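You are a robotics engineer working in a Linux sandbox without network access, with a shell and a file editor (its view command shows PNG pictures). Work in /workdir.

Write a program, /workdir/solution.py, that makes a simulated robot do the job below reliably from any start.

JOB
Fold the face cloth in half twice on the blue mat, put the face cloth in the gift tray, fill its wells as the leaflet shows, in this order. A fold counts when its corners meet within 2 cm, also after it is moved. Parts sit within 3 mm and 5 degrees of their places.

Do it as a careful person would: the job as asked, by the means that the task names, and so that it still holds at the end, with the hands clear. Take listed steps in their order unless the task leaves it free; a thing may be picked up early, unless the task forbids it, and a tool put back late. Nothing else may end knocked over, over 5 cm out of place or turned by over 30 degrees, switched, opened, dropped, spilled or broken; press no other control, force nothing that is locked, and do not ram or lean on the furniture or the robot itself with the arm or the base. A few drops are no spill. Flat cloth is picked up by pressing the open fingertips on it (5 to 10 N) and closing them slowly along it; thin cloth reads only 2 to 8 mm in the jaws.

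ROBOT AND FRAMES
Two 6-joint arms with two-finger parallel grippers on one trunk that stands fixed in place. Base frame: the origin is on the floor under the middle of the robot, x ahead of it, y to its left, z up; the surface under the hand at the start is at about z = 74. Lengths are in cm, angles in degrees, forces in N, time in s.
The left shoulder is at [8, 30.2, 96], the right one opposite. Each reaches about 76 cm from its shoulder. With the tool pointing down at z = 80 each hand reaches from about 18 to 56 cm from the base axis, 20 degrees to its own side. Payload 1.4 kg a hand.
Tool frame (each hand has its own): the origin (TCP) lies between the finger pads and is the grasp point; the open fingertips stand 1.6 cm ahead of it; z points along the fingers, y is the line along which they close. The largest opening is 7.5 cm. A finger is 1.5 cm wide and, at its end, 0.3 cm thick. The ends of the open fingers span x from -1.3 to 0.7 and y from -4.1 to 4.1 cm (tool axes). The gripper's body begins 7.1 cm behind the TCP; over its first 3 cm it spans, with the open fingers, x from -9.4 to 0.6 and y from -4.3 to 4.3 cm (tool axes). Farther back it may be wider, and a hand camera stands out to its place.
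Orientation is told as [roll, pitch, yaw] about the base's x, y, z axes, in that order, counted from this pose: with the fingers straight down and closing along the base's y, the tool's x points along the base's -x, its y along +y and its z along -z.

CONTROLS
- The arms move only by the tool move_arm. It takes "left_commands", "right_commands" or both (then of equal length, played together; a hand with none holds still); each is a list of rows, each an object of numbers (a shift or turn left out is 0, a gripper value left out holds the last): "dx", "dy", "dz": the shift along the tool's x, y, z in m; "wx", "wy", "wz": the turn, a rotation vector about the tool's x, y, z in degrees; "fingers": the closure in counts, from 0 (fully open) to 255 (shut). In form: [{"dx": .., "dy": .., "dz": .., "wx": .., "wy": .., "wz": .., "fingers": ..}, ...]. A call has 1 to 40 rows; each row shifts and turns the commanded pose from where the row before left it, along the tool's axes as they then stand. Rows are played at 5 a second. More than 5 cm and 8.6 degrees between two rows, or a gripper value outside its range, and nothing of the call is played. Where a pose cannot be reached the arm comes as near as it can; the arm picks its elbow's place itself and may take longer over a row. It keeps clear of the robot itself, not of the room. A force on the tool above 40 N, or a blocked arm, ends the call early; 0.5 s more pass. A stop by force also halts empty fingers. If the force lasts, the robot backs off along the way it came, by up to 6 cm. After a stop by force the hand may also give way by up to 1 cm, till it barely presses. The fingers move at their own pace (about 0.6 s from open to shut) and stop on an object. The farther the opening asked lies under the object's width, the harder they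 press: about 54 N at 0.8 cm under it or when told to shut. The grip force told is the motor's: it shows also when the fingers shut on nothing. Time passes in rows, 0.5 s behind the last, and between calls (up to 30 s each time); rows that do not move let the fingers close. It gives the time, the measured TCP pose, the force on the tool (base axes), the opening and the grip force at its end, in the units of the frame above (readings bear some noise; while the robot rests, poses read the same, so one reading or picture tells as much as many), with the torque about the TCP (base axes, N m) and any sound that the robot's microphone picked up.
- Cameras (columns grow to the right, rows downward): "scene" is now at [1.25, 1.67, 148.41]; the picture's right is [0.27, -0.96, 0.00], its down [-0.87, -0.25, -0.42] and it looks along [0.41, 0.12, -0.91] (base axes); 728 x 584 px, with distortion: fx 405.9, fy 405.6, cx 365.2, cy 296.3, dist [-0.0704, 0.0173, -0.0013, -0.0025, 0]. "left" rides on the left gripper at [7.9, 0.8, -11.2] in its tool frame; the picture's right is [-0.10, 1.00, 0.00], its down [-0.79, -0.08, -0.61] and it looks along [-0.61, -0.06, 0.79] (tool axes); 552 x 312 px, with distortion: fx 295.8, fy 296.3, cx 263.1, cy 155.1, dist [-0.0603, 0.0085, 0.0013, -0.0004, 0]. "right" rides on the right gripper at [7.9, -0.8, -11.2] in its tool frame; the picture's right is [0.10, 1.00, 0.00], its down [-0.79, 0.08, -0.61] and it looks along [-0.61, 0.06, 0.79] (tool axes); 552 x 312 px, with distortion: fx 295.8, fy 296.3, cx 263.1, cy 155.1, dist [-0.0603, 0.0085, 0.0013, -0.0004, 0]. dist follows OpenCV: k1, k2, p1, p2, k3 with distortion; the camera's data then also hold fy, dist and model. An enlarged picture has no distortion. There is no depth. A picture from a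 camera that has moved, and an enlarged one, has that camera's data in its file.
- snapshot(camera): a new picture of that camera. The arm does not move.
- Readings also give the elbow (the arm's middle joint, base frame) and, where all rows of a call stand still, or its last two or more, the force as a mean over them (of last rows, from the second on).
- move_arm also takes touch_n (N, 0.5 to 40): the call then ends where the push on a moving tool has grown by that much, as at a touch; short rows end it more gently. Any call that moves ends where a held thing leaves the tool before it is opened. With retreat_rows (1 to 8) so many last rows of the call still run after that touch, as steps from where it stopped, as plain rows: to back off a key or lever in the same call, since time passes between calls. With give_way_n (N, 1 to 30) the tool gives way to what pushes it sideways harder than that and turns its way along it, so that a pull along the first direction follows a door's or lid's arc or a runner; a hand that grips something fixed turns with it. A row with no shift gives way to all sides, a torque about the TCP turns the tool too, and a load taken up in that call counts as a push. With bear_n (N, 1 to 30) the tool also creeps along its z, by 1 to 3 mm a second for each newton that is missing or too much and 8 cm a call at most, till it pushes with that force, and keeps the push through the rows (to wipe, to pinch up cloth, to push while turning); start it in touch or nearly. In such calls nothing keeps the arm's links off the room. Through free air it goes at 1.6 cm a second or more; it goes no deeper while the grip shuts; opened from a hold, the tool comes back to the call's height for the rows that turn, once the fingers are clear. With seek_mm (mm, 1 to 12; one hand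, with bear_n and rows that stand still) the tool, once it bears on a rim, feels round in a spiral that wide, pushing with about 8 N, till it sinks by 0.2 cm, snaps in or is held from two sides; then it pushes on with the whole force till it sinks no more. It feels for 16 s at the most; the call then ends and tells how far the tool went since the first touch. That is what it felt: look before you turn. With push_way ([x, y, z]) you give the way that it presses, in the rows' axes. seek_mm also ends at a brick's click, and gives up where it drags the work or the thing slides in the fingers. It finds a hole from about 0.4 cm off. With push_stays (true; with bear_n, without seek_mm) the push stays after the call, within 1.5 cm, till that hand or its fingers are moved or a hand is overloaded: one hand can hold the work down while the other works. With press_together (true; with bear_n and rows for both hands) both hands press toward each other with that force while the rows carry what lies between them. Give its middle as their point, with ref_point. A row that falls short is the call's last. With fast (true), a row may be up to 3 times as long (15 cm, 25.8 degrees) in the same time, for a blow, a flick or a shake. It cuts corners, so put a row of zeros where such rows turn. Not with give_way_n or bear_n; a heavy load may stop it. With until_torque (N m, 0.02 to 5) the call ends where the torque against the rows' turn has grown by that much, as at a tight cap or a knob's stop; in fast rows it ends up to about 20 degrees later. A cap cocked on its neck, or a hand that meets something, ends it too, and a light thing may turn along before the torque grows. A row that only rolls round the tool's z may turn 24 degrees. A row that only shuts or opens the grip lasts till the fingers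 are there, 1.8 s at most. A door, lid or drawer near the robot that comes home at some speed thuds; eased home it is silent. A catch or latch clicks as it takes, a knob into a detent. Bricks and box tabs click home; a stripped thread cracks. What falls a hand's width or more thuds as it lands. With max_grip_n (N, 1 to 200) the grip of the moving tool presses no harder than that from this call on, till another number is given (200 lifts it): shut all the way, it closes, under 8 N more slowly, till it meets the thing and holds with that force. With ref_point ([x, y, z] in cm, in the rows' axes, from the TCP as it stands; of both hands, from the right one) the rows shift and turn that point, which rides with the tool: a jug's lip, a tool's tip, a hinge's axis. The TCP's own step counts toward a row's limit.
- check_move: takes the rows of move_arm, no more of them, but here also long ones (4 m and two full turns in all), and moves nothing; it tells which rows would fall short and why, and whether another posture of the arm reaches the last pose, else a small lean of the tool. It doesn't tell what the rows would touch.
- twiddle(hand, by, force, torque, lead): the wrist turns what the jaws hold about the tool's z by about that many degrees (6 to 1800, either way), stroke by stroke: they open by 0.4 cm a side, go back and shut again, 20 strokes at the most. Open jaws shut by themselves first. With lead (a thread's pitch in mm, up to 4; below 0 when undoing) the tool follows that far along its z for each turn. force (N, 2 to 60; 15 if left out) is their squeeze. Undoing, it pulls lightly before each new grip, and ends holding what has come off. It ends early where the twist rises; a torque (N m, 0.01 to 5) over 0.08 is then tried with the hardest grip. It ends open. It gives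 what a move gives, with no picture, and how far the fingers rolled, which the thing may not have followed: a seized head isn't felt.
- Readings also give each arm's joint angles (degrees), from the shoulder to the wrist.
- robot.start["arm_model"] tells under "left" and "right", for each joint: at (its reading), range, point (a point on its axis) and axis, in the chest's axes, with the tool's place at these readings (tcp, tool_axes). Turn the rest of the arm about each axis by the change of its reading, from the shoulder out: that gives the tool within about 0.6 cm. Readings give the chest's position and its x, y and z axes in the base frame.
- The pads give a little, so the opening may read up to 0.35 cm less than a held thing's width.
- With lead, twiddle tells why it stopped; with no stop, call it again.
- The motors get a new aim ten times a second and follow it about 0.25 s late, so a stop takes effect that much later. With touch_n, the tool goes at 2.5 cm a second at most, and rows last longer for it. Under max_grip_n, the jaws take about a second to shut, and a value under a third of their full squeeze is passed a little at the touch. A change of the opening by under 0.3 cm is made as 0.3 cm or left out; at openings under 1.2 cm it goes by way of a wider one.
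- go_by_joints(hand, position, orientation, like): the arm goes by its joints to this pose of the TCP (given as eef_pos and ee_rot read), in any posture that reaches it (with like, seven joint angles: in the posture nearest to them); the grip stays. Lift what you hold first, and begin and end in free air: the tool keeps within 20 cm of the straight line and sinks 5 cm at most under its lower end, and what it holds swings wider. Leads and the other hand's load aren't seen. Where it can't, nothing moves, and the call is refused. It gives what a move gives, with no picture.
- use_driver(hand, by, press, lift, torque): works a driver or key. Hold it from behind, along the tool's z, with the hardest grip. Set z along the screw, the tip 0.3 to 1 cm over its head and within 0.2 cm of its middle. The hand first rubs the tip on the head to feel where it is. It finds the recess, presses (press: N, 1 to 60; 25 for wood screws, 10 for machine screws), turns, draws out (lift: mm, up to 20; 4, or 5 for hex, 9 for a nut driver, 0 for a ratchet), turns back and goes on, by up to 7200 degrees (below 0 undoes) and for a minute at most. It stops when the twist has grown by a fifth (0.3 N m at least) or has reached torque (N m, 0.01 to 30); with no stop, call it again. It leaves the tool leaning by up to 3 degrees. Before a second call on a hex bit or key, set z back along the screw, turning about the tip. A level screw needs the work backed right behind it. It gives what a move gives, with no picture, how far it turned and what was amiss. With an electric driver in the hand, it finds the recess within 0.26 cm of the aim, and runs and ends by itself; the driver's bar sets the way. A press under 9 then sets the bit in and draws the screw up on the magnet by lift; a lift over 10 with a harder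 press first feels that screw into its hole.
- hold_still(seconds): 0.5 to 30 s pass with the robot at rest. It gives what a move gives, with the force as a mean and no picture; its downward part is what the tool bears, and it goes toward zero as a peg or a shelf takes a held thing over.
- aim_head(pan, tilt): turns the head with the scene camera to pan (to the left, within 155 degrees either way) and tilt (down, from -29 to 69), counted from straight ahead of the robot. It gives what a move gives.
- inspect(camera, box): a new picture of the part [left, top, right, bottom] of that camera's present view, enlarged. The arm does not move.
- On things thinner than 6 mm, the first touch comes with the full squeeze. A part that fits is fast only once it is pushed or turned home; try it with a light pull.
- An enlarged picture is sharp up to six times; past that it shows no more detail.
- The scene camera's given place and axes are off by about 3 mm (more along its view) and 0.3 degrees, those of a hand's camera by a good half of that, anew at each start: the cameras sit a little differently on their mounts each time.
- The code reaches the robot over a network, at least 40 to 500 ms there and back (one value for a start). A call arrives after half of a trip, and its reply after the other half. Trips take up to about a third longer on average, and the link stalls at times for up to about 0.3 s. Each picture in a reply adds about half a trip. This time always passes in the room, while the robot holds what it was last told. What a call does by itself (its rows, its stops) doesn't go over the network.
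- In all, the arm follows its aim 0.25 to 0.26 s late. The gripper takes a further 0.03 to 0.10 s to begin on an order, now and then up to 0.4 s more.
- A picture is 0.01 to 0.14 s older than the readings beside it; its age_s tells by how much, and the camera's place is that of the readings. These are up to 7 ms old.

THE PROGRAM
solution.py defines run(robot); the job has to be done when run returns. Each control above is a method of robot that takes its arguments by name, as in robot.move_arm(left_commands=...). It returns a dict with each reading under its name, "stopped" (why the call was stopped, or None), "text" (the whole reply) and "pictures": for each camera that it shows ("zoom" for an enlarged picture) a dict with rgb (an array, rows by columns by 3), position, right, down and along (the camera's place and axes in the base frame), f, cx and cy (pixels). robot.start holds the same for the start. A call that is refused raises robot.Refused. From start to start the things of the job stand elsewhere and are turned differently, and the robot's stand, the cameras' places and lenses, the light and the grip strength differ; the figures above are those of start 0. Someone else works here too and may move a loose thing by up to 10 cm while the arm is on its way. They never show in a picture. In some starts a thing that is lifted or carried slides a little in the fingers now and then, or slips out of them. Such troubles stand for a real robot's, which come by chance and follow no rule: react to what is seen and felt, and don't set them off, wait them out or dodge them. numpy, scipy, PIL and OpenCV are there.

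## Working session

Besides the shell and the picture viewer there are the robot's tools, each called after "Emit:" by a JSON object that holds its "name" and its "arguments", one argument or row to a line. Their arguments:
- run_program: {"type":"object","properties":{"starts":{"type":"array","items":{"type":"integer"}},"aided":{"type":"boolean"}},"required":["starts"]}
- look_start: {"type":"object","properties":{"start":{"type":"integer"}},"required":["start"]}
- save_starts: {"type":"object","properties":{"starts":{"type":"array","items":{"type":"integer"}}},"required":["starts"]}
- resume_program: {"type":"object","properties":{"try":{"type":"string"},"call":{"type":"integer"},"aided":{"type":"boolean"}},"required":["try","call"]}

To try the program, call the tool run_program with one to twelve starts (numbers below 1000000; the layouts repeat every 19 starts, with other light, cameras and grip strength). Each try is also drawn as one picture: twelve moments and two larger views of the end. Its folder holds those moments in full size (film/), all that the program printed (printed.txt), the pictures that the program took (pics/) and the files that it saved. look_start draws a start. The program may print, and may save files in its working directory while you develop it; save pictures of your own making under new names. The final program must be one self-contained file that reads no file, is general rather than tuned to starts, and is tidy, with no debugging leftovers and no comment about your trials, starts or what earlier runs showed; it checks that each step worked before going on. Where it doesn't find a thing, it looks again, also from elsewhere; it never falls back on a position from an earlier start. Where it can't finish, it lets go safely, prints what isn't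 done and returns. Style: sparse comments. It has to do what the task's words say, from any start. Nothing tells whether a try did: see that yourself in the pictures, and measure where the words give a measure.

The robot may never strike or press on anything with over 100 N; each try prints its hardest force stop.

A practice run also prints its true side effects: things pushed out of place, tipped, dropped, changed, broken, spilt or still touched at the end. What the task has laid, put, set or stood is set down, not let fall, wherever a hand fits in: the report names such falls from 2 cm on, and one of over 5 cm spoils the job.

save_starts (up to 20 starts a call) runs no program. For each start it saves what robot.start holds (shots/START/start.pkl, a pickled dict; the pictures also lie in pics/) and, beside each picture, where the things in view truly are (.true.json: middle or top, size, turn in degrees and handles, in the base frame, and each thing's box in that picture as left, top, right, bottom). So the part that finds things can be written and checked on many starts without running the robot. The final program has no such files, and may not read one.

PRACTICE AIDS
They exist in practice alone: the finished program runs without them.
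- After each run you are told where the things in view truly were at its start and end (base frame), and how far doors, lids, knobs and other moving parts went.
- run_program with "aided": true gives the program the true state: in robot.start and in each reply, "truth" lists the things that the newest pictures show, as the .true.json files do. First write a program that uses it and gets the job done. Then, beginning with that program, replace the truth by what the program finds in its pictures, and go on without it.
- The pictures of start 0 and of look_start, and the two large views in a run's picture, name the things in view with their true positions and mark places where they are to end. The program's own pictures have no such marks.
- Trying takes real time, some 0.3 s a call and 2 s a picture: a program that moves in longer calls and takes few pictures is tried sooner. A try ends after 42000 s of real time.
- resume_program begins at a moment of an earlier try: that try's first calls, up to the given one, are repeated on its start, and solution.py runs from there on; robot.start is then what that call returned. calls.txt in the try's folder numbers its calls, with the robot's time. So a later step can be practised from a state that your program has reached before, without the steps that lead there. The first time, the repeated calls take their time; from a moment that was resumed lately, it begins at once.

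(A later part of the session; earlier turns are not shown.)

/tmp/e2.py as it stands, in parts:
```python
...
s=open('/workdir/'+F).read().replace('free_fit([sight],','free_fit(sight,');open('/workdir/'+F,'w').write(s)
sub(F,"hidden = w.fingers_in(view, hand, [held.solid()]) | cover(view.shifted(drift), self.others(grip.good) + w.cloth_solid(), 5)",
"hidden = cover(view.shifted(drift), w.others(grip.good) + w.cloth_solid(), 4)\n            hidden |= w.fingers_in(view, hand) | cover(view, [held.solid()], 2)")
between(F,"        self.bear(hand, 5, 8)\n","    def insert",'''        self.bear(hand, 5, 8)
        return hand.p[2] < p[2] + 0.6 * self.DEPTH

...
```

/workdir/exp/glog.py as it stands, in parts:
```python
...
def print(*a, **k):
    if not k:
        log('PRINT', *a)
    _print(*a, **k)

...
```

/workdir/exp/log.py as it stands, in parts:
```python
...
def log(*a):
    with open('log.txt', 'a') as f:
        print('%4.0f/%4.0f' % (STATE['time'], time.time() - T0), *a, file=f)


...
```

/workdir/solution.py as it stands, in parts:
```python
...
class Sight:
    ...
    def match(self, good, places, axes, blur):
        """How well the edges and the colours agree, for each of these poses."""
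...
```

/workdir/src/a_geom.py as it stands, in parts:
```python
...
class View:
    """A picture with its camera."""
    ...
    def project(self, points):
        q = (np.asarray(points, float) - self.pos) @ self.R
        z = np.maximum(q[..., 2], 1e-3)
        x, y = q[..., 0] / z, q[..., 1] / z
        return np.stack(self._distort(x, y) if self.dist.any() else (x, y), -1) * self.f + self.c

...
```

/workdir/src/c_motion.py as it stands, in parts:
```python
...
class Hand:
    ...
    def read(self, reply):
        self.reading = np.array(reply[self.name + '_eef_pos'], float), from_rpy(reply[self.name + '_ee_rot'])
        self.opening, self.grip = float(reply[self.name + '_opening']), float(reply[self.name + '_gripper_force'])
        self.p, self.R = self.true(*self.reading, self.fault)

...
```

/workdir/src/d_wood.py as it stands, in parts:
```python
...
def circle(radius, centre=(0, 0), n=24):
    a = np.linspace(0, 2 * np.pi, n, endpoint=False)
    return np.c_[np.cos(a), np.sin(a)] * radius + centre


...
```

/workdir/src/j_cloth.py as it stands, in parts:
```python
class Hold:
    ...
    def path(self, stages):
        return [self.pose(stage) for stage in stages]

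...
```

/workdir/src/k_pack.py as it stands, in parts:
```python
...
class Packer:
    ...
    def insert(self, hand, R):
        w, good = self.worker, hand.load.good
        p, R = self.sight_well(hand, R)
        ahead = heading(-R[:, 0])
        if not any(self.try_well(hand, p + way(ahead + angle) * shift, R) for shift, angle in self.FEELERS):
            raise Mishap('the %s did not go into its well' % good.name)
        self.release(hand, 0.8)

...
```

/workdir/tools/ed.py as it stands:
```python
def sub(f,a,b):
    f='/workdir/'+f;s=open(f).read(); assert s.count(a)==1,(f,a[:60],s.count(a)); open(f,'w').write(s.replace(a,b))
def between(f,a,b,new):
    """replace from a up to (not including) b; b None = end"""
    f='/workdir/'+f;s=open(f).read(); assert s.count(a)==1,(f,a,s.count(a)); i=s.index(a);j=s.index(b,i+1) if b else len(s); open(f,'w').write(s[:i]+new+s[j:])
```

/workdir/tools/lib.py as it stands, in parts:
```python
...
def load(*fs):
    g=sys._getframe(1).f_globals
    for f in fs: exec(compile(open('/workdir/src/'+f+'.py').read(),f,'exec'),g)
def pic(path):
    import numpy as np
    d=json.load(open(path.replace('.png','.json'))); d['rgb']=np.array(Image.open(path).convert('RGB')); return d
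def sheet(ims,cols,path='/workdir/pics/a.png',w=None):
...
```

View /workdir/runs/026_start59/film.png

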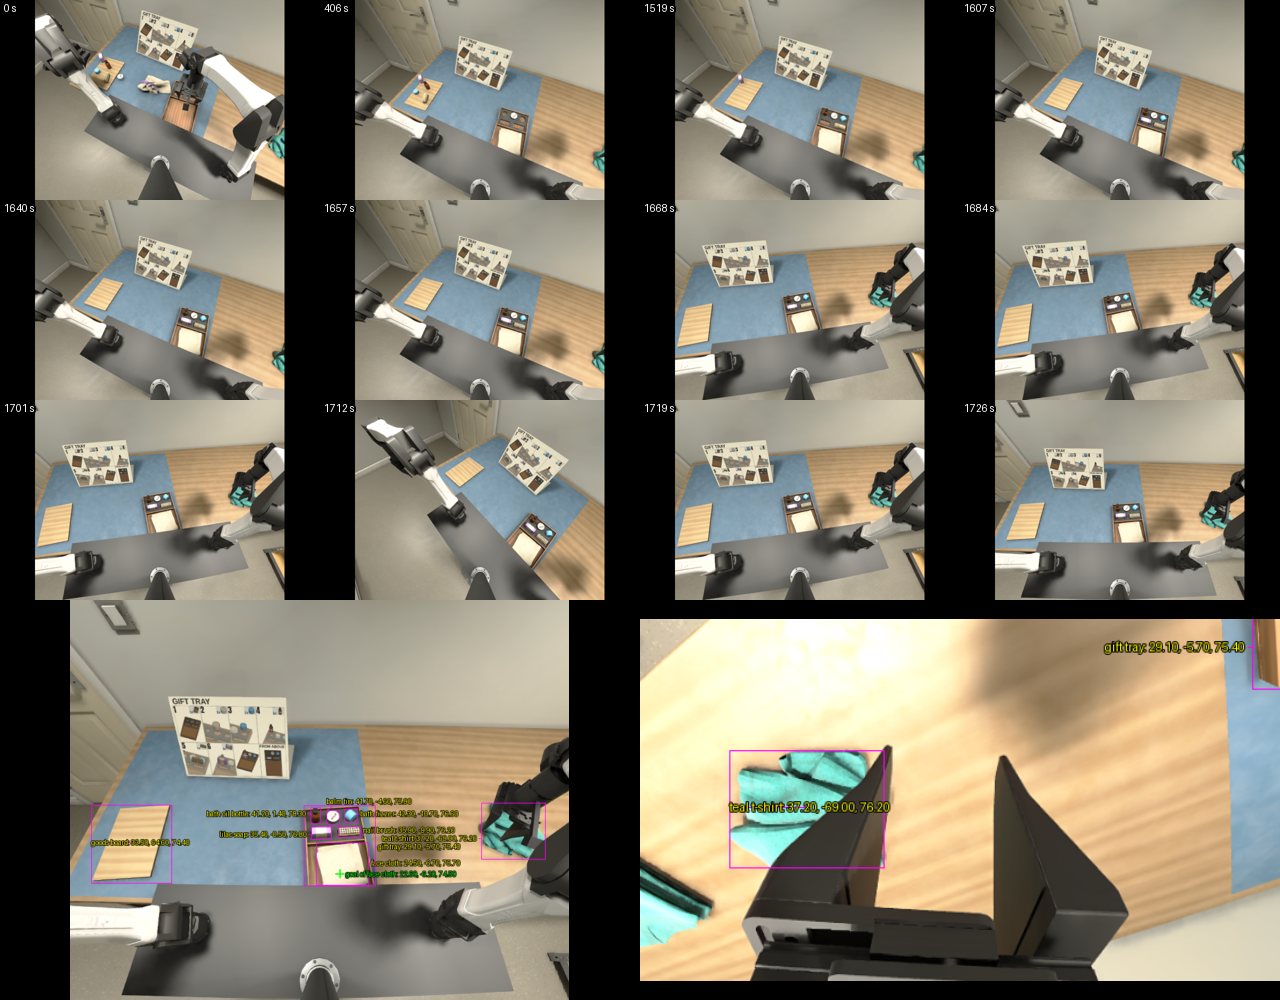

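```bash
cd /workdir
cat > tools/f2.py <<'E'
"""second fold in the frame of the stationary bottom corner: a ahead, o outward (overshoot +)"""
import sys,re,ast,numpy as np
C=lambda l:(lambda m:np.array(ast.literal_eval(m.group(0))) if m else None)(re.search(r'\[\[[-\d.,\[\]]+\]\]',l))
for run in sys.argv[1:]:
    L=open(f'/workdir/runs/{run}/log.txt').read().split('\n')
    i=[k for k,l in enumerate(L) if '== fold_once' in l][0];j=[k for k,l in enumerate(L) if '== fold_twice' in l][0]
    side=int(re.search(r't7\d\.\d (-?1) ',L[i]).group(1));order=[1,2,3,0] if side>0 else [0,3,2,1]
    c=C(L[i])[order];e=(c[0]-c[3])[:2];e/=np.linalg.norm(e);M=np.array([np.array([-e[1],e[0]])*side,e]);o=c[0,:2]
    f=lambda p:'%5.1f%6.1f'%tuple(M@(np.array(p[:2])-o))+(' %3.1f'%(p[2]-74) if len(p)>2 else '')
    print(run,side)
    for l in L[i:j+1]:
        c=C(l);hs=' '.join('%s(%s) F%s o%s'%(m[0],f([float(x) for x in m[1].split()]),m[2],m[3]) for m in re.findall(r'([lr])\[([-\d. ]+)\] e\[[^\]]*\] Fz(-?\d+) o([\d.]+)',l))
        if '< quad' in l: print('  quad',*['(%s)'%f([float(x) for x in p.split()]) for p in re.findall(r'\[([-\d. ]+)\]',l)])
        elif c is not None and (not hs or 'bear' in l or 'o0.' in hs or 'o4.' in hs): print(' ',re.match(r'\s*(\S+ ?\w*)',l[10:]).group(1)[:8].ljust(8),' |'.join(f(p) for p in c[order]),hs)
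E
python3 tools/f2.py 026_start57 026_start60 026_start61
```

```text
026_start57 1
  == fold_   0.0   0.0 0.4 |  0.9   1.0 1.8 | -1.4 -26.3 1.6 | -0.0 -27.6 0.3 
  quad (  0.7   0.9) ( 13.9   0.1) ( 13.0 -27.3) ( -1.0 -27.0)
  7r bear_   0.0   0.0 0.4 |  0.9   1.0 1.8 | -1.4 -26.3 1.6 | -0.0 -27.6 0.3 l(  4.0 -25.5 2.7) F2 o5.18
  7r bear_   0.0   0.0 0.4 |  0.9   1.0 1.8 | -1.4 -26.3 1.5 | -0.1 -27.5 0.3 l(  4.0 -25.6 1.5) F9 o5.18
  10r bear  -0.0  -0.3 0.4 |  0.8   0.8 1.8 | -0.2 -25.9 1.8 |  1.7 -26.2 0.6 l(  4.0 -23.6 1.7) F11 o0.84
  1r        -0.0  -0.2 0.4 |  0.8   0.8 1.8 | -0.1 -25.9 2.6 |  1.7 -25.4 0.6 l(  4.0 -23.4 2.8) F-2 o0.74
  18r       -0.1  -0.2 0.4 |  0.7   0.8 1.6 |  0.2  -4.9 6.0 |  2.2  -6.1 3.4 l(  5.1  -3.7 5.6) F0 o0.71
  1r        -0.1  -0.2 0.4 |  0.7   0.8 1.6 | -0.1  -5.2 5.7 |  2.0  -6.5 3.0 l(  4.8  -4.1 5.4) F-0 o0.71
  1r        -0.0  -0.2 0.4 |  0.6   0.9 1.5 | -0.2  -4.6 4.8 |  2.0  -6.4 2.5 l(  4.8  -3.9 4.6) F2 o0.71
  1r        -0.1  -0.2 0.4 |  0.6   0.9 1.5 | -0.1  -0.1 5.6 |  1.3  -5.7 3.7 l(  4.7  -4.0 4.6) F2 o4.31
  6r        -0.0  -0.2 0.3 |  0.5   0.9 0.8 | -0.1   2.2 1.6 |  1.3   1.5 2.1 l(  4.9  -1.0 12.0) F0 o4.31
  22r       -0.0  -0.2 0.3 |  0.5   0.9 0.8 | -0.1   2.2 1.6 |  1.3   1.5 2.1 l(-29.7 -52.8 25.0) F-2 o4.31
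  == fold_  -0.0  -0.2 0.3 |  0.5   0.9 0.8 | -0.1   2.2 1.6 |  1.3   1.5 2.1 
026_start60 1
  == fold_   0.0   0.0 0.4 |  0.6   1.5 1.7 | -1.5 -26.0 1.5 |  0.0 -27.6 0.3 
  quad (  0.3   1.2) ( 13.6   0.3) ( 13.1 -27.4) ( -1.0 -27.6)
  7r bear_   0.0   0.0 0.4 |  0.6   1.5 1.7 | -1.5 -26.0 1.5 |  0.0 -27.6 0.3 l(  3.9 -25.9 2.6) F1 o5.21
  7r bear_   0.0   0.0 0.4 |  0.6   1.5 1.7 | -1.4 -26.0 1.5 |  0.0 -27.6 0.3 l(  3.8 -26.0 1.4) F13 o5.19
  10r bear  -0.2  -0.4 0.4 |  0.3   1.0 1.6 | -0.3 -24.8 3.2 |  1.7 -25.1 0.4 l(  4.3 -23.7 1.6) F12 o0.76
  1r        -0.2  -0.4 0.4 |  0.3   1.0 1.6 | -0.9 -24.2 4.3 |  1.2 -24.7 1.3 l(  4.0 -23.6 2.6) F-2 o0.75
  18r       -0.2  -0.4 0.4 |  0.2   1.0 1.4 | -0.5  -1.5 6.0 |  1.1  -5.1 4.0 l(  4.0  -3.8 5.2) F-0 o0.73
  1r        -0.2  -0.4 0.4 |  0.2   1.0 1.5 | -0.2  -1.6 6.0 |  1.2  -5.5 4.0 l(  4.1  -4.1 5.4) F-1 o0.73
  1r        -0.2  -0.4 0.4 |  0.2   1.0 1.4 | -0.1  -1.3 5.3 |  1.3  -5.3 3.4 l(  4.1  -3.8 4.7) F0 o0.73
  1r        -0.2  -0.4 0.4 |  0.2   1.0 1.4 | -0.1  -0.3 4.5 |  1.3  -3.0 5.2 l(  4.2  -3.8 4.6) F0 o4.33
  6r        -0.2  -0.4 0.3 |  0.2   1.0 0.8 | -0.7   0.6 1.4 |  0.8  -0.5 2.9 l(  4.2  -0.8 11.8) F-1 o4.33
  26r       -0.2  -0.4 0.3 |  0.2   1.0 0.8 | -0.7   0.6 1.4 |  0.8  -0.5 2.9 l(-33.1 -61.7 24.4) F-2 o4.33
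  == fold_  -0.2  -0.4 0.3 |  0.2   1.0 0.8 | -0.7   0.6 1.4 |  0.8  -0.5 2.9 
026_start61 1
  == fold_   0.0   0.0 0.4 |  1.2   1.0 1.8 | -1.0 -26.3 1.5 |  0.0 -27.3 0.3 
  quad (  0.1   1.3) ( 13.4   0.5) ( 13.1 -27.1) ( -0.6 -26.9)
  7r bear_   0.0   0.0 0.4 |  1.2   1.0 1.8 | -1.0 -26.3 1.5 |  0.0 -27.3 0.3 l(  3.6 -25.4 2.6) F1 o5.14
  7r bear_   0.0   0.0 0.4 |  1.2   1.0 1.8 | -0.9 -26.2 1.5 |  0.1 -27.3 0.3 l(  3.7 -25.4 1.4) F16 o5.14
  10r bear   0.0  -0.2 0.4 |  1.2   0.8 1.8 |  0.7 -25.8 1.8 |  2.4 -25.9 0.8 l(  3.9 -23.2 1.6) F10 o0.73
  1r         0.0  -0.2 0.4 |  1.2   0.8 1.8 |  0.6 -25.6 2.8 |  2.2 -25.4 1.0 l(  3.9 -23.1 2.9) F-2 o0.73
  18r        0.0  -0.2 0.4 |  1.0   0.8 1.6 | -0.1  -4.9 5.9 |  1.8  -6.2 3.3 l(  4.0  -3.6 5.5) F-1 o0.70
  1r         0.0  -0.2 0.4 |  1.1   0.8 1.7 |  0.1  -5.0 5.9 |  2.0  -6.5 3.6 l(  4.1  -3.8 5.4) F1 o0.70
  1r         0.0  -0.2 0.4 |  1.0   0.8 1.6 | -0.0  -4.5 4.8 |  2.0  -6.3 2.6 l(  4.0  -3.6 4.6) F2 o0.70
  1r         0.0  -0.2 0.4 |  1.0   0.9 1.5 | -0.2  -1.0 5.8 |  0.8  -4.9 3.4 l(  4.0  -3.5 4.5) F2 o4.30
  6r         0.0  -0.2 0.4 |  0.8   0.8 0.8 | -0.2   2.4 1.5 |  0.7  -4.8 3.4 l(  4.1  -0.7 11.9) F-0 o4.30
  27r        0.0  -0.2 0.4 |  0.8   0.8 0.8 | -0.2   2.4 1.5 |  0.7  -4.8 3.4 l(-25.5 -67.4 24.5) F1 o4.30
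  == fold_   0.0  -0.2 0.4 |  0.8   0.8 0.8 | -0.2   2.4 1.5 |  0.7  -4.8 3.4 
```

```bash
cd /workdir; ls runs/026_start57/pics | head -40 | tr '\n' ' '; echo; grep -n -i "inspect\|snapshot" runs/026_start57/calls.txt | sed -n '18,50p' | cut -c1-120; cat tools/t27.py; cat tools/lib.py
```

```text
000_left.json 000_left.png 000_right.json 000_right.png 000_scene.json 000_scene.png 004_scene.json 004_scene.png 005_scene.json 005_scene.png 006_zoom.json 006_zoom.png 007_scene.json 007_scene.png 008_zoom.json 008_zoom.png 009_zoom.json 009_zoom.png 012_left.json 012_left.png 014_left.json 014_left.png 017_left.json 017_left.png 020_zoom.json 020_zoom.png 023_right.json 023_right.png 025_right.json 025_right.png 028_right.json 028_right.png 030_zoom.json 030_zoom.png 031_zoom.json 031_zoom.png 032_zoom.json 032_zoom.png 033_zoom.json 033_zoom.png 
28:28 56.8 s snapshot
29:29 57.4 s inspect
34:34 83.3 s snapshot
35:35 84.0 s inspect
36:36 84.2 s snapshot
37:37 85.4 s inspect
56:56 122.2 s inspect
57:57 122.4 s snapshot
58:58 123.5 s inspect
60:60 128.3 s inspect
63:63 133.1 s inspect
67:67 136.0 s inspect
72:72 147.9 s snapshot
73:73 148.0 s inspect
74:74 148.2 s inspect
75:75 148.4 s inspect
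76:76 149.5 s snapshot
77:77 150.2 s inspect
80:80 156.3 s snapshot
81:81 156.9 s inspect
96:96 181.5 s snapshot
97:97 181.6 s inspect
98:98 181.9 s inspect
99:99 182.1 s inspect
100:100 183.2 s snapshot
101:101 183.8 s inspect
104:104 190.5 s snapshot
105:105 191.1 s inspect
106:106 191.3 s snapshot
107:107 192.5 s inspect
119:119 210.9 s inspect
121:121 214.0 s inspect
126:126 221.2 s inspect
import sys;sys.path.insert(0,'/workdir/tools')
from lib import *
import numpy as np
ims=[]
for r in sys.argv[2:]:
    fs=sorted(glob.glob('/workdir/runs/%s/pics/*.png'%r))
    ims+=[Image.open(fs[int(k)]).convert('RGB') for k in sys.argv[1].split(',')]
sheet(ims,min(len(ims),int(os.environ.get('C',3))),w=int(os.environ.get('W',400)))
import json,pickle,glob,os,sys
from PIL import Image
def load(*fs):
    g=sys._getframe(1).f_globals
    for f in fs: exec(compile(open('/workdir/src/'+f+'.py').read(),f,'exec'),g)
def pic(path):
    import numpy as np
    d=json.load(open(path.replace('.png','.json'))); d['rgb']=np.array(Image.open(path).convert('RGB')); return d
def sheet(ims,cols,path='/workdir/pics/a.png',w=None):
    import numpy as np
    ims=[Image.fromarray(np.asarray(i)) if not isinstance(i,Image.Image) else i for i in ims]
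    if w: ims=[i.resize((w,int(i.height*w/i.width)),Image.LANCZOS) for i in ims]
    W=max(i.width for i in ims);rows=[ims[k:k+cols] for k in range(0,len(ims),cols)]
    H=[max(i.height for i in r) for r in rows]
    S=Image.new('RGB',(W*min(cols,len(ims)),sum(H)))
    for j,r in enumerate(rows):
        for k,i in enumerate(r): S.paste(i,(W*k,sum(H[:j])))
    S.save(path)
def asview(d,V):
    v=V.__new__(V); v.__dict__.update(d); return v
```

```bash
cd /workdir; cat > tools/zp.py <<'E'
"""zooms of the quad taken in to_tray (after fold 2), with the true corners"""
import sys,re,ast;sys.path.insert(0,'/workdir/tools')
from lib import *
load('a_geom')
ims=[]
for r in sys.argv[1:]:
    L=open(f'runs/{r}/log.txt').read().split('\n');l=[l for l in L if '== fold_twice' in l][0];t=float(l[:4]);c=np.array(ast.literal_eval(re.search(r'\[\[[-\d.,\[\]]+\]\]',l).group(0)))
    calls=[x.split() for x in open(f'runs/{r}/calls.txt') if x[0].isdigit()]
    k=[int(x[0]) for x in calls if float(x[1])>t-.6 and x[3]=='inspect'][3]
    p=pic(f'runs/{r}/pics/{k:03d}_zoom.png');v=View(p);im=v.rgb.copy()
    for q,col in zip(v.project(c),((255,0,0),(0,160,0),(0,0,255),(0,0,0))): cv2.circle(im,tuple(q.round().astype(int)),3,col,-1)
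    ims.append(im)
sheet(ims,3,w=520)
E
python3 tools/zp.py 026_start{57,58,59,60,61,62}
```

```text
Traceback (most recent call last):
  File "/workdir/tools/zp.py", line 10, in <module>
    p=pic(f'runs/{r}/pics/{k:03d}_zoom.png');v=View(p);im=v.rgb.copy()
  File "/workdir/tools/lib.py", line 8, in pic
    d=json.load(open(path.replace('.png','.json'))); d['rgb']=np.array(Image.open(path).convert('RGB')); return d
                ~~~~^^^^^^^^^^^^^^^^^^^^^^^^^^^^^^
FileNotFoundError: [Errno 2] No such file or directory: 'runs/026_start57/pics/101_zoom.json'
```

View /workdir/pics/a.png

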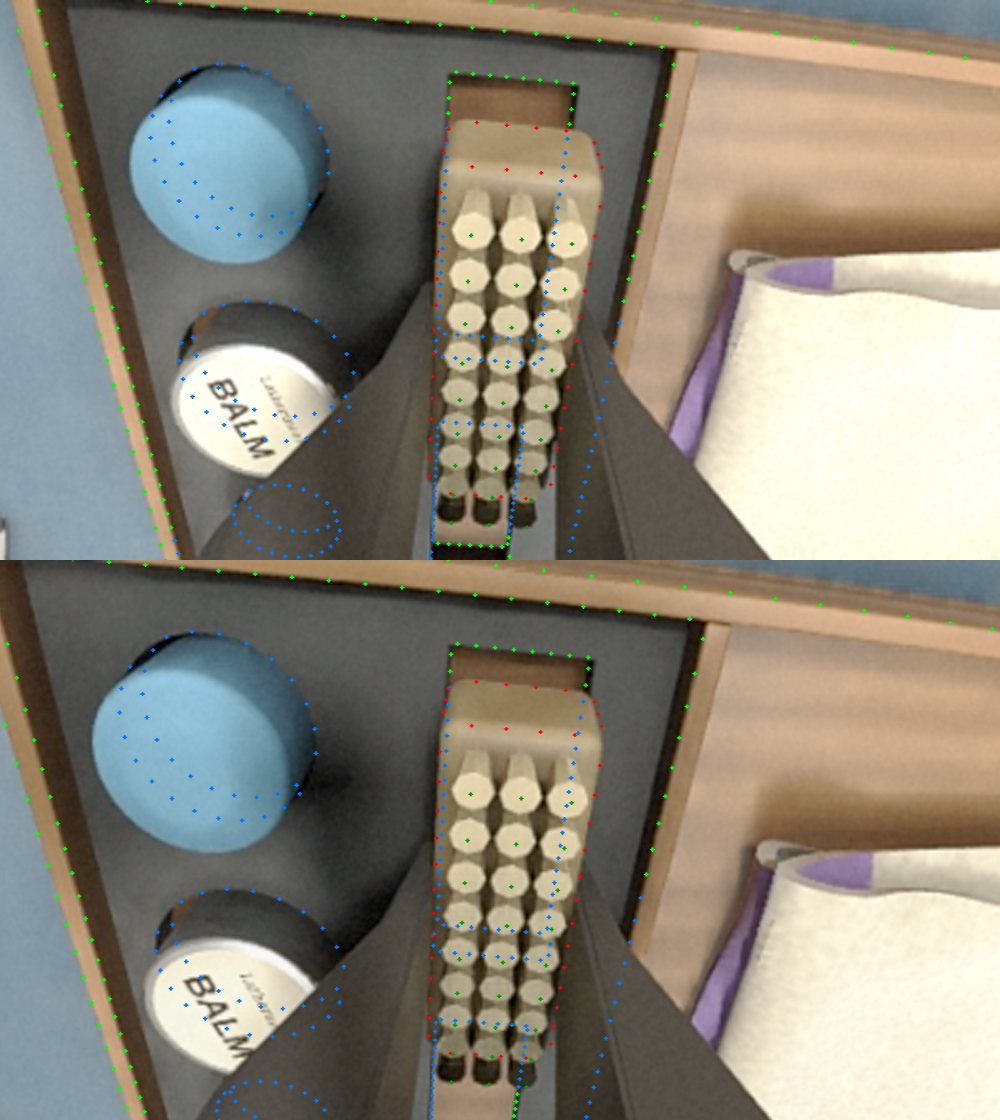

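```bash
cd /workdir; for s in 57 61; do ls runs/026_start$s/pics | grep png | tr '\n' ' '; echo; done; ls runs/019_start1/pics | grep png | tr '\n' ' '; ls runs/019_start*/pics | wc -l
```

```text
000_left.png 000_right.png 000_scene.png 004_scene.png 005_scene.png 006_zoom.png 007_scene.png 008_zoom.png 009_zoom.png 012_left.png 014_left.png 017_left.png 020_zoom.png 023_right.png 025_right.png 028_right.png 030_zoom.png 031_zoom.png 032_zoom.png 033_zoom.png 035_scene.png 036_zoom.png 044_scene.png 045_zoom.png 046_scene.png 047_zoom.png 071_zoom.png 072_scene.png 073_zoom.png 075_zoom.png 079_zoom.png 083_zoom.png 090_scene.png 091_zoom.png 092_zoom.png 093_zoom.png 094_scene.png 095_zoom.png 098_scene.png 099_zoom.png 116_scene.png 117_zoom.png 118_zoom.png 119_zoom.png 120_scene.png 121_zoom.png 124_scene.png 125_zoom.png 126_scene.png 127_zoom.png 140_zoom.png 143_zoom.png 148_zoom.png 149_zoom.png 150_scene.png 151_zoom.png 152_zoom.png 153_zoom.png 154_zoom.png 157_left.png 161_left.png 169_left.png 172_left.png 183_zoom.png 184_zoom.png 185_zoom.png 186_zoom.png 187_zoom.png 188_zoom.png 191_left.png 194_left.png 203_left.png 210_zoom.png 211_zoom.png 212_zoom.png 213_zoom.png 217_right.png 220_right.png 229_right.png 232_right.png 239_zoom.png 240_zoom.png 241_zoom.png 242_zoom.png 243_zoom.png 244_zoom.png 248_left.png 251_left.png 259_left.png 262_left.png 269_zoom.png 270_zoom.png 271_zoom.png 272_zoom.png 273_zoom.png 274_zoom.png 278_left.png 281_left.png 288_left.png 295_zoom.png 296_zoom.png 297_zoom.png 298_zoom.png 301_right.png 305_right.png 312_right.png 314_right.png 322_zoom.png 323_zoom.png 324_zoom.png 325_zoom.png 326_zoom.png 327_zoom.png 330_left.png 332_left.png 341_zoom.png 342_zoom.png 343_zoom.png 344_zoom.png 345_zoom.png 348_left.png 351_left.png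 362_left.png 364_left.png 378_zoom.png 379_zoom.png 380_zoom.png 381_zoom.png 382_zoom.png 383_zoom.png 385_scene.png 386_zoom.png 
000_left.png 000_right.png 000_scene.png 004_scene.png 005_scene.png 006_zoom.png 007_scene.png 008_zoom.png 009_zoom.png 012_left.png 014_left.png 017_left.png 020_zoom.png 023_right.png 025_right.png 028_right.png 030_zoom.png 031_zoom.png 032_zoom.png 034_zoom.png 035_scene.png 036_zoom.png 050_scene.png 051_zoom.png 059_scene.png 060_zoom.png 061_scene.png 062_zoom.png 085_zoom.png 086_scene.png 087_zoom.png 089_zoom.png 094_zoom.png 100_scene.png 101_zoom.png 102_zoom.png 103_zoom.png 104_scene.png 105_zoom.png 108_scene.png 109_zoom.png 124_scene.png 125_zoom.png 126_zoom.png 127_zoom.png 128_scene.png 129_zoom.png 132_scene.png 133_zoom.png 144_zoom.png 146_zoom.png 152_zoom.png 153_zoom.png 154_scene.png 155_zoom.png 156_zoom.png 157_zoom.png 158_zoom.png 161_left.png 165_left.png 171_left.png 173_left.png 180_zoom.png 181_zoom.png 182_zoom.png 184_zoom.png 185_zoom.png 186_zoom.png 189_left.png 192_left.png 199_left.png 207_zoom.png 208_zoom.png 209_zoom.png 210_zoom.png 213_right.png 215_right.png 222_right.png 224_right.png 232_zoom.png 233_zoom.png 234_zoom.png 235_zoom.png 236_zoom.png 237_zoom.png 240_left.png 243_left.png 250_left.png 252_left.png 259_zoom.png 260_zoom.png 261_zoom.png 262_zoom.png 263_zoom.png 264_zoom.png 267_left.png 270_left.png 280_zoom.png 281_zoom.png 282_zoom.png 283_zoom.png 284_zoom.png 285_zoom.png 289_left.png 292_left.png 299_zoom.png 300_zoom.png 301_zoom.png 302_zoom.png 306_left.png 310_zoom.png 311_zoom.png 312_zoom.png 313_zoom.png 317_left.png 320_left.png 328_zoom.png 329_zoom.png 330_zoom.png 331_zoom.png 335_left.png 338_left.png 345_zoom.png 346_zoom.png 347_zoom.png 348_zoom.png 352_left.png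 355_left.png 362_zoom.png 363_zoom.png 364_zoom.png 365_zoom.png 369_left.png 372_left.png 379_zoom.png 380_zoom.png 381_zoom.png 382_zoom.png 385_left.png 389_left.png 396_zoom.png 397_zoom.png 398_zoom.png 399_zoom.png 402_left.png 405_left.png 416_scene.png 417_zoom.png 
000_left.png 000_right.png 000_scene.png 004_scene.png 005_scene.png 006_zoom.png 007_scene.png 008_zoom.png 009_zoom.png 012_left.png 014_left.png 017_left.png 020_zoom.png 023_right.png 025_right.png 028_right.png 030_zoom.png 031_zoom.png 032_zoom.png 034_scene.png 035_zoom.png 043_scene.png 069_zoom.png 072_zoom.png 079_scene.png 080_zoom.png 081_zoom.png 082_scene.png 083_zoom.png 086_scene.png 105_scene.png 106_zoom.png 107_zoom.png 108_scene.png 109_zoom.png 112_scene.png 123_zoom.png 130_scene.png 131_zoom.png 132_zoom.png 439
```

```bash
cd /workdir; cat runs/026_start57/pics/121_zoom.json | tr -d '\n ' | cut -c1-400; echo; cat >> tools/lib.py <<'E'
def timed_pics(r):
    """[(time, path)] of the pictures that a run took"""
    calls=[x.split() for x in open(f'/workdir/runs/{r}/calls.txt') if x[0].isdigit()]
    ts=[float(x[1]) for x in calls if x[3] in('inspect','snapshot')]
    fs=[f for f in sorted(glob.glob(f'/workdir/runs/{r}/pics/*.png'),key=lambda f:int(os.path.basename(f).split('_')[0])) if not os.path.basename(f).startswith('000')]
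    return list(zip(ts,fs))
E
python3 - <<'E'
import sys; sys.path.insert(0,'/workdir/tools')
from ed import *
between('tools/zp.py',"    calls=","v=View","    p=pic([f for s,f in timed_pics(r) if s>t-.6 and 'zoom' in f][3]);")
E
python3 tools/zp.py 026_start{57,58,59,60,61,62}
```

```text
{"position":[1.69,2.81,149.18],"right":[0.4075,-0.9132,0.0],"down":[-0.7749,-0.3458,-0.5291],"along":[0.4832,0.2156,-0.8485],"f":1579.4,"cx":302.0,"cy":34.3,"age_s":0.119}
```

View /workdir/pics/a.png

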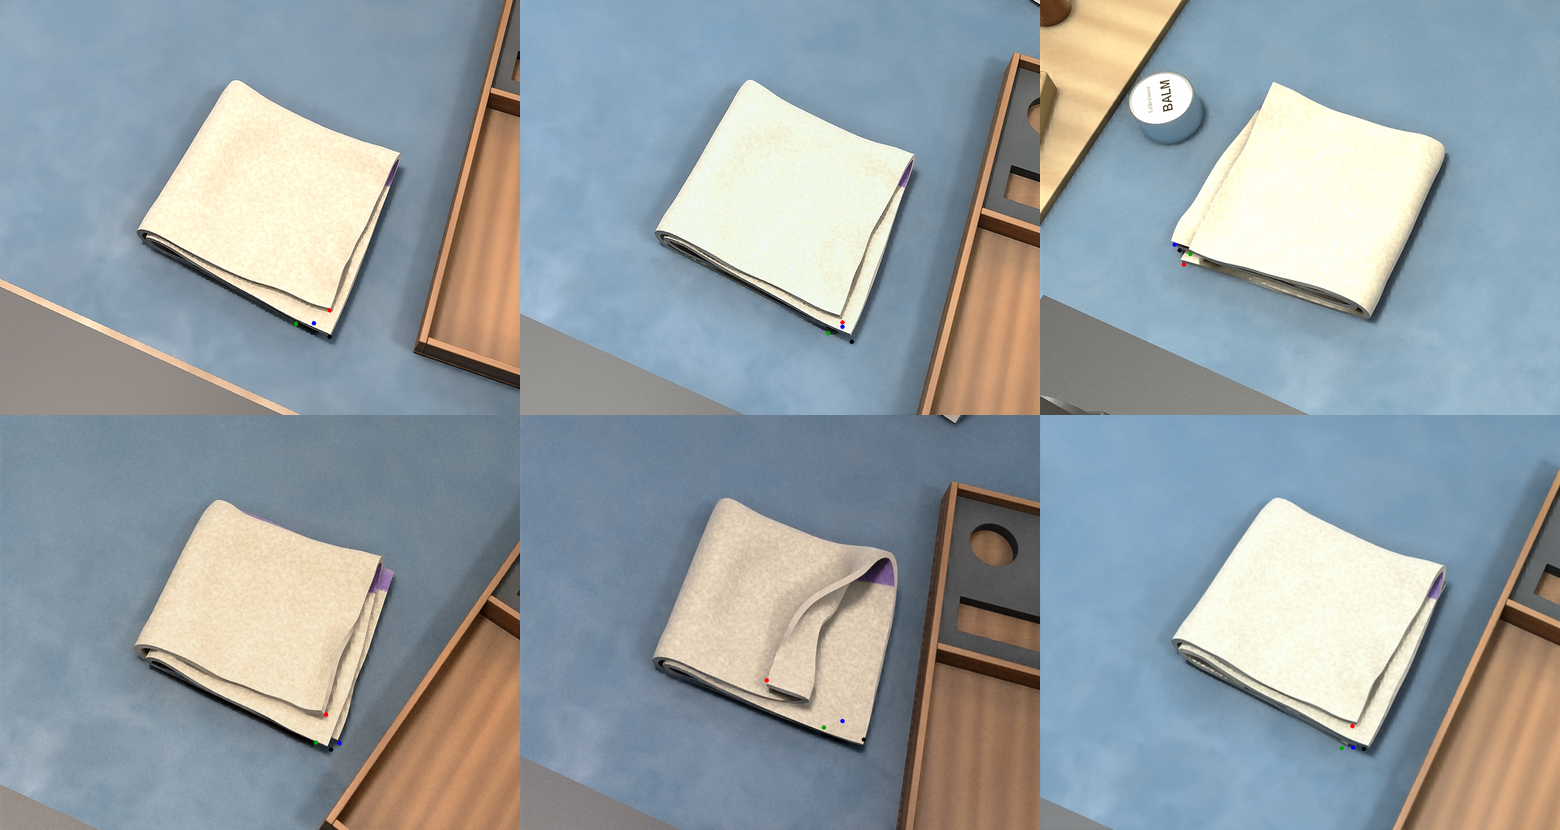

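```bash
cd /workdir
for s in 57 58 59 60 61 62; do grep -E "^.{9} +feel" runs/026_start$s/log.txt | awk -v s=$s '{print s, $0}' | sed -E 's/ +/ /g; s/\/ ?[0-9]+ feel//; s/\[ /[/g' | awk '{ printf "%s\n", $0 }' | sed -E 's/ \[[-0-9. ]+\] t/ t/' | paste -sd'|' | cut -c1-1100; done
```

```text
57 246 d[-3 0 6] r[0 0 0] s0.98 t2 y12.0 WELL[2 -1]|57 248 d[-1 0 0] r[0 0 0] s1.02 t2 y12.0 WELL[1 0]|57 295 d[-2 -1 1] r[0 10 1] s0.75 t2 y32.0|57 335 d[-1 0 -1] r[0 0 0] s1.31 t0 y-72.0 WELL[-1 2]|57 338 d[-2 0 1] r[0 0 0] s1.31 t0 y-72.0 WELL[-2 1]|57 375 d[-1 -1 1] r[0 0 0] s0.82 t2 y-67.0 WELL[-1 -2]|57 378 d[-1 0 0] r[0 0 0] s0.83 t2 y-66.0 WELL[3 -2]|57 421 d[-1 0 9] r[0 1 0] s1.04 t3 y-76.0|57 456 d[1 0 -6] r[0 -1 0] s1.24 t0 y-86.0 WELL[1 -3]|57 459 d[-1 0 3] r[0 0 0] s1.22 t0 y-85.0 WELL[-1 2]|57 529 d[-1 0 -1] r[0 0 0] s0.89 t179 y-85.0 WELL[1 5]|57 532 d[-1 0 0] r[0 0 0] s0.85 t179 y-85.0 WELL[5 1]
58 265 d[-1 0 2] r[0 0 0] s0.94 t2 y129.0 WELL[-3 2]|58 268 d[0 0 0] r[0 0 0] s0.95 t1 y130.0 WELL[-1 3]|58 348 d[0 0 -2] r[0 0 0] s0.87 t1 y92.0 WELL[0 5]|58 350 d[1 0 -3] r[0 0 0] s0.78 t1 y92.0 WELL[2 3]|58 396 d[-1 0 1] r[0 0 0] s0.86 t1 y-56.0 WELL[-1 1]|58 399 d[0 0 1] r[0 0 0] s0.82 t0 y-57.0 WELL[-2 0]|58 439 d[-1 -1 2] r[0 0 0] s1.15 t2 y59.0|58 474 d[2 0 -4] r[0 0 0] s1.16 t1 y93.0 WELL[0 -6]|58 477 d[0 0 0] r[0 0 0] s1.13 t1 y93.0 WELL[1 0]|58 516 d[0 -1 0] r[0 0 0] s0.94 t1 y93.0 WELL[-1 -4]|58 519 d[0 0 0] r[0 0 0] s0.92 t1 y93.0 WELL[0 2]|58 580 d[0 0 0] r[0 0 0] s0.97 t1 y94.0 WELL[-3 0]|58 583 d[-1 -1 0] r[0 0 0] s0.94 t1 y93.0 WELL[2 0]
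59 374 d[8 1 12] r[0 23 -1] s1.12 t1 y-37.0 WELL[-1 1]|59 378 d[-8 0 -12] r[0 -23 2] s0.80 t23 y-37.0 WELL[2 -1]|59 433 d[-9 2 31] r[0 -46 -1] s1.16 t2 y41.0 WELL[2 0]|59 440 d[5 -2 -18] r[0 -22 1] s1.26 t12 y41.0|59 833 d[2 0 -5] r[1 -26 0] s0.83 t23 y101.0|59 1020 d[-13 -4 23] r[0 -5 -1] s1.06 t89 y135.0|59 1063 d[1 2 -1] r[0 0 0] s0.97 t91 y126.0 WELL[-4 -3]|59 1066 d[10 -2 -12] r[0 -43 -1] s1.11 t91 y126.0 WELL[-2 -3]|59 1180 d[5 0 -10] r[0 0 0] s1.13 t102 y154.0|59 1285 d[2 0 -6] r[0 0 0] s1.01 t91 y133.0 WELL[-2 -2]|59 1288 d[1 0 0] r[0 0 0] s1.05 t90 y133.0 WELL[1 1]|59 1339 d[-2 0 1] r[0 1 0] s1.02 t1 y126.0 WELL[0 4]|59 1342 d[-1 1 2] r[0 1 0] s1.04 t0 y127.0 WELL[1 2]|59 1389 d[1 2 -5] r[0 0 -1] s1.10 t1 y-86.0 WELL[-2 0]|59 1392 d[0 0 0] r[0 0 -1] s1.12 t1 y-86.0 WELL[0 -3]|59 1453 d[-2 0 -1] r[0 -1 0] s1.01 t11 y30.0|59 1498 d[3 0 -1] r[0 -1 0] s1.12 t0 y-86.0 WELL[1 7]|59 1501 d[-1 0 -1] r[0 0 0] s1.11 t0 y-86.0 WELL[2 -1]|59 1554 d[0 1 0] r[0 0 0] s1.24 t1 y94.0 WELL[-1 2]|59 1557 d[0 0 -1] r[0 0 0] s1.24 t0 y94.0 WELL[0 1]
60 260 d[2 1 3] r[0 -1 0] s1.12 t1 y152.0|60 299 d[1 -1 1] r[0 0 0] s1.00 t1 y152.0 WELL[-5 1]|60 302 d[1 0 0] r[0 0 0] s1.02 t1 y152.0 WELL[-1 3]|60 361 d[-3 1 1] r[0 7 2] s1.02 t1 y-145.0|60 400 d[-1 0 1] r[0 0 0] s1.27 t1 y-114.0 WELL[1 0]|60 403 d[-1 0 0] r[0 0 0] s1.30 t1 y-114.0 WELL[-2 2]|60 439 d[-3 1 6] r[0 0 0] s1.03 t1 y-138.0|60 478 d[0 0 -2] r[-1 0 0] s1.03 t1 y177.0 WELL[-4 -3]|60 481 d[1 0 -1] r[0 0 0] s1.09 t1 y177.0 WELL[-2 -1]|60 522 d[-4 -1 4] r[0 1 1] s1.06 t1 y-45.0|60 561 d[2 1 -4] r[0 -1 -1] s1.15 t1 y-105.0 WELL[-2 -4]|60 563 d[0 0 0] r[0 0 0] s1.12 t0 y-106.0 WELL[3 1]|60 605 d[-1 1 5] r[0 11 0] s1.03 t1 y-105.0 WELL[-2 -2]|60 607 d[-2 0 3] r[0 1 0] s0.87 t10 y-104.0 WELL[-1 5]
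61 271 d[-1 0 4] r[0 0 0] s0.96 t1 y84.0 WELL[2 -2]|61 274 d[-2 0 1] r[0 0 0] s1.00 t1 y84.0 WELL[0 0]|61 315 d[-3 0 2] r[0 8 -1] s1.06 t2 y-91.0|61 351 d[1 0 -1] r[0 -1 0] s1.22 t1 y-32.0 WELL[-1 -5]|61 354 d[0 0 0] r[0 0 0] s1.28 t0 y-31.0 WELL[1 0]|61 394 d[0 1 0] r[-1 0 1] s0.86 t2 y55.0 WELL[1 1]|61 397 d[0 0 0] r[0 0 0] s0.84 t1 y55.0 WELL[-2 1]
62 327 d[-3 0 2] r[0 0 0] s0.97 t3 y-133.0 WELL[6 -1]|62 330 d[0 0 2] r[0 0 0] s0.98 t3 y-133.0 WELL[0 3]|62 382 d[-1 0 3] r[0 -1 0] s0.95 t2 y-159.0|62 456 d[1 1 -1] r[0 -1 0] s1.26 t1 y154.0 WELL[-2 -2]|62 459 d[0 0 0] r[0 0 0] s1.30 t0 y154.0 WELL[-2 1]|62 503 d[3 0 0] r[-1 0 1] s0.89 t1 y174.0 WELL[-4 5]|62 506 d[0 0 0] r[0 0 0] s0.93 t1 y174.0 WELL[-3 2]|62 557 d[-5 0 0] r[-2 -17 1] s0.91 t1 y-93.0 WELL[0 0]|62 560 d[2 0 3] r[0 12 1] s1.17 t14 y-93.0 WELL[-2 7]|62 622 d[4 0 5] r[0 -2 0] s1.08 t2 y87.0 WELL[3 4]|62 625 d[0 0 0] r[0 0 0] s1.16 t1 y86.0 WELL[0 2]
```

```bash
cd /workdir; for s in 57 58 60 62; do echo "-- $s"; awk '/PLAN soap/{f=1} f' runs/026_start$s/log.txt | grep -E "PLAN|bear_n|max_grip|well d" | sed -E 's/ +/ /g; s/e\[[^]]*\]//' | cut -c1-140; done; ls runs/026_start59/g*fizzer* | head -5
```

```text
-- 57
 472/2244 PLAN soap [51.5 63.8 77.2] tilt 0 s1.22 [51.5 64. 77.2] t0 y-8.0 -> left yaw 352 lean 30 w2.4 fit 0.9 None
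 488/2283 1r max_grip_n l[50.1 64.4 78.6]  Fz0 o2.36 [51.6 64.1 77.4] t0 y-8.0
 498/2325 PLAN soap [47.5 71.6 76.3] tilt 0 s1.32 [47.5 71.8 76.3] t180 y-12.0 -> left yaw 438 lean 30 w6.4 fit 0.9 None
 518/2371 1r max_grip_n l[47.1 71.3 77.6]  Fz-0 o6.39 [47.4 72. 76.7] t180 y-12.0
 529/2417 well d[ 3 -6 -42] r[0 0 0] s0.00 [49.7 -3.2 80.9] t179 y-85.0 WELL[1 5]
 532/2429 well d[ -2 -2 -22] r[0 0 0] s0.00 [50.1 -3.6 78.9] t179 y-85.0 WELL[5 1]
 537/2455 8r bear_n l[49.1 -4.1 79.2]  Fz8 o6.35 [50.2 -4. 78. ] t179 y-85.0 WELL[ 5 -3]
 543/2484 8r bear_n l[49.1 -4.1 79.3]  Fz6 o6.35 [50.1 -4.1 78. ] t179 y-85.0 WELL[ 4 -4]
 548/2512 8r bear_n l[48.7 -4.1 78. ]  Fz8 o6.35 [49.8 -3.9 76.8] t180 y-85.0 WELL[ 1 -2]
-- 58
 489/2390 PLAN soap [44.9 64.4 77.2] tilt 0 s1.20 [44.6 64.3 77.2] t0 y126.0 -> left yaw 397 lean 20 w6.4 fit 0.9 None
 507/2434 1r max_grip_n l[44.1 64.6 78.7]  Fz0 o6.36 [44.5 64.4 77.2] t1 y127.0
 516/2480 well d[ 2 4 -41] r[-1 0 -1] s0.00 [41.3 -9. 80.8] t1 y93.0 WELL[-1 -4]
 519/2491 well d[ 2 -2 -23] r[0 0 0] s0.00 [41.3 -8.4 79. ] t1 y93.0 WELL[0 2]
 528/2535 8r bear_n l[41.4 -8.1 79.5]  Fz7 o6.36 [41.6 -8.5 78. ] t1 y93.0 WELL[3 0]
 535/2570 8r bear_n l[41.7 -8.1 79.6]  Fz5 o6.36 [42. -8.5 78. ] t0 y94.0 WELL[7 1]
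 539/2591 8r bear_n l[41.2 -8.1 79.5]  Fz6 o6.36 [41.5 -8.4 78. ] t1 y93.0 WELL[2 3]
 543/2613 8r bear_n l[41.4 -7.9 79.6]  Fz7 o6.36 [41.6 -8.3 78. ] t1 y93.0 WELL[3 3]
 547/2637 8r bear_n l[41.4 -8.3 79.6]  Fz6 o6.36 [41.8 -8.6 78. ] t1 y93.0 WELL[5 0]
 556/2684 8r bear_n l[41.9 -8.1 79.6]  Fz5 o6.36 [42.2 -8.5 78. ] t1 y93.0 WELL[8 1]
 565/2724 8r bear_n l[41. -8.1 79.5]  Fz4 o6.36 [41.2 -8.5 78. ] t1 y93.0 WELL[-2 2]
 580/2791 well d[ 4 1 -41] r[0 0 0] s0.00 [41.1 -8.7 80.8] t1 y94.0 WELL[-3 0]
 583/2803 well d[ -1 1 -26] r[0 0 0] s0.00 [41.6 -8.7 79.2] t1 y93.0 WELL[2 0]
 588/2822 8r bear_n l[41.4 -8. 78.5]  Fz1 o6.36 [41.5 -8.5 76.9] t1 y93.0 WELL[1 2]
-- 60
 575/2693 PLAN soap [46.1 56. 77.2] tilt 0 s1.21 [45.6 55.7 77.2] t0 y-45.0 -> left yaw 404 lean 40 w6.4 fit 0.9 None
 596/2738 1r max_grip_n l[45.8 55.9 78.2]  Fz-1 o6.36 [45.4 56. 77.2] t0 y-45.0
 605/2772 well d[ 2 2 -35] r[ 0 -12 -1] s0.00 [ 45.5 -13.3 80.4] t1 y-105.0 WELL[-2 -2]
 607/2783 well d[ -3 -2 -22] r[ 0 -1 0] s0.00 [ 45.7 -12.7 79.2] t10 y-104.0 WELL[-1 5]
 612/2805 8r bear_n l[ 44.2 -12.6 78.2]  Fz5 o6.36 [ 45.4 -12.9 77. ] t12 y-104.0 WELL[-4 2]
-- 62
 585/2745 PLAN soap [41.6 60.4 77.2] tilt 0 s1.16 [41.7 60.8 77.2] t0 y-74.0 -> left yaw 107 lean 20 w2.4 fit 0.9 None
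 610/2791 1r max_grip_n l[41.9 60.1 78.7]  Fz1 o2.35 [41.7 60.8 77.2] t1 y-74.0
 622/2841 well d[ -2 -3 -40] r[1 2 0] s0.00 [46. -3.1 80.8] t2 y87.0 WELL[3 4]
 625/2854 well d[ 0 -2 -26] r[0 1 0] s0.00 [45.7 -3.3 79.5] t1 y86.0 WELL[0 2]
 633/2880 8r bear_n l[46. -3.3 78.8]  Fz0 o2.35 [45.8 -3.5 76.8] t0 y86.0 WELL[1 0]
runs/026_start59/g008_pick_fizzer.png
runs/026_start59/g009_pick_fizzer.png
runs/026_start59/g010_feel_fizzer.png
runs/026_start59/g012_feel_fizzer.png
runs/026_start59/g014_feel_fizzer.png
```

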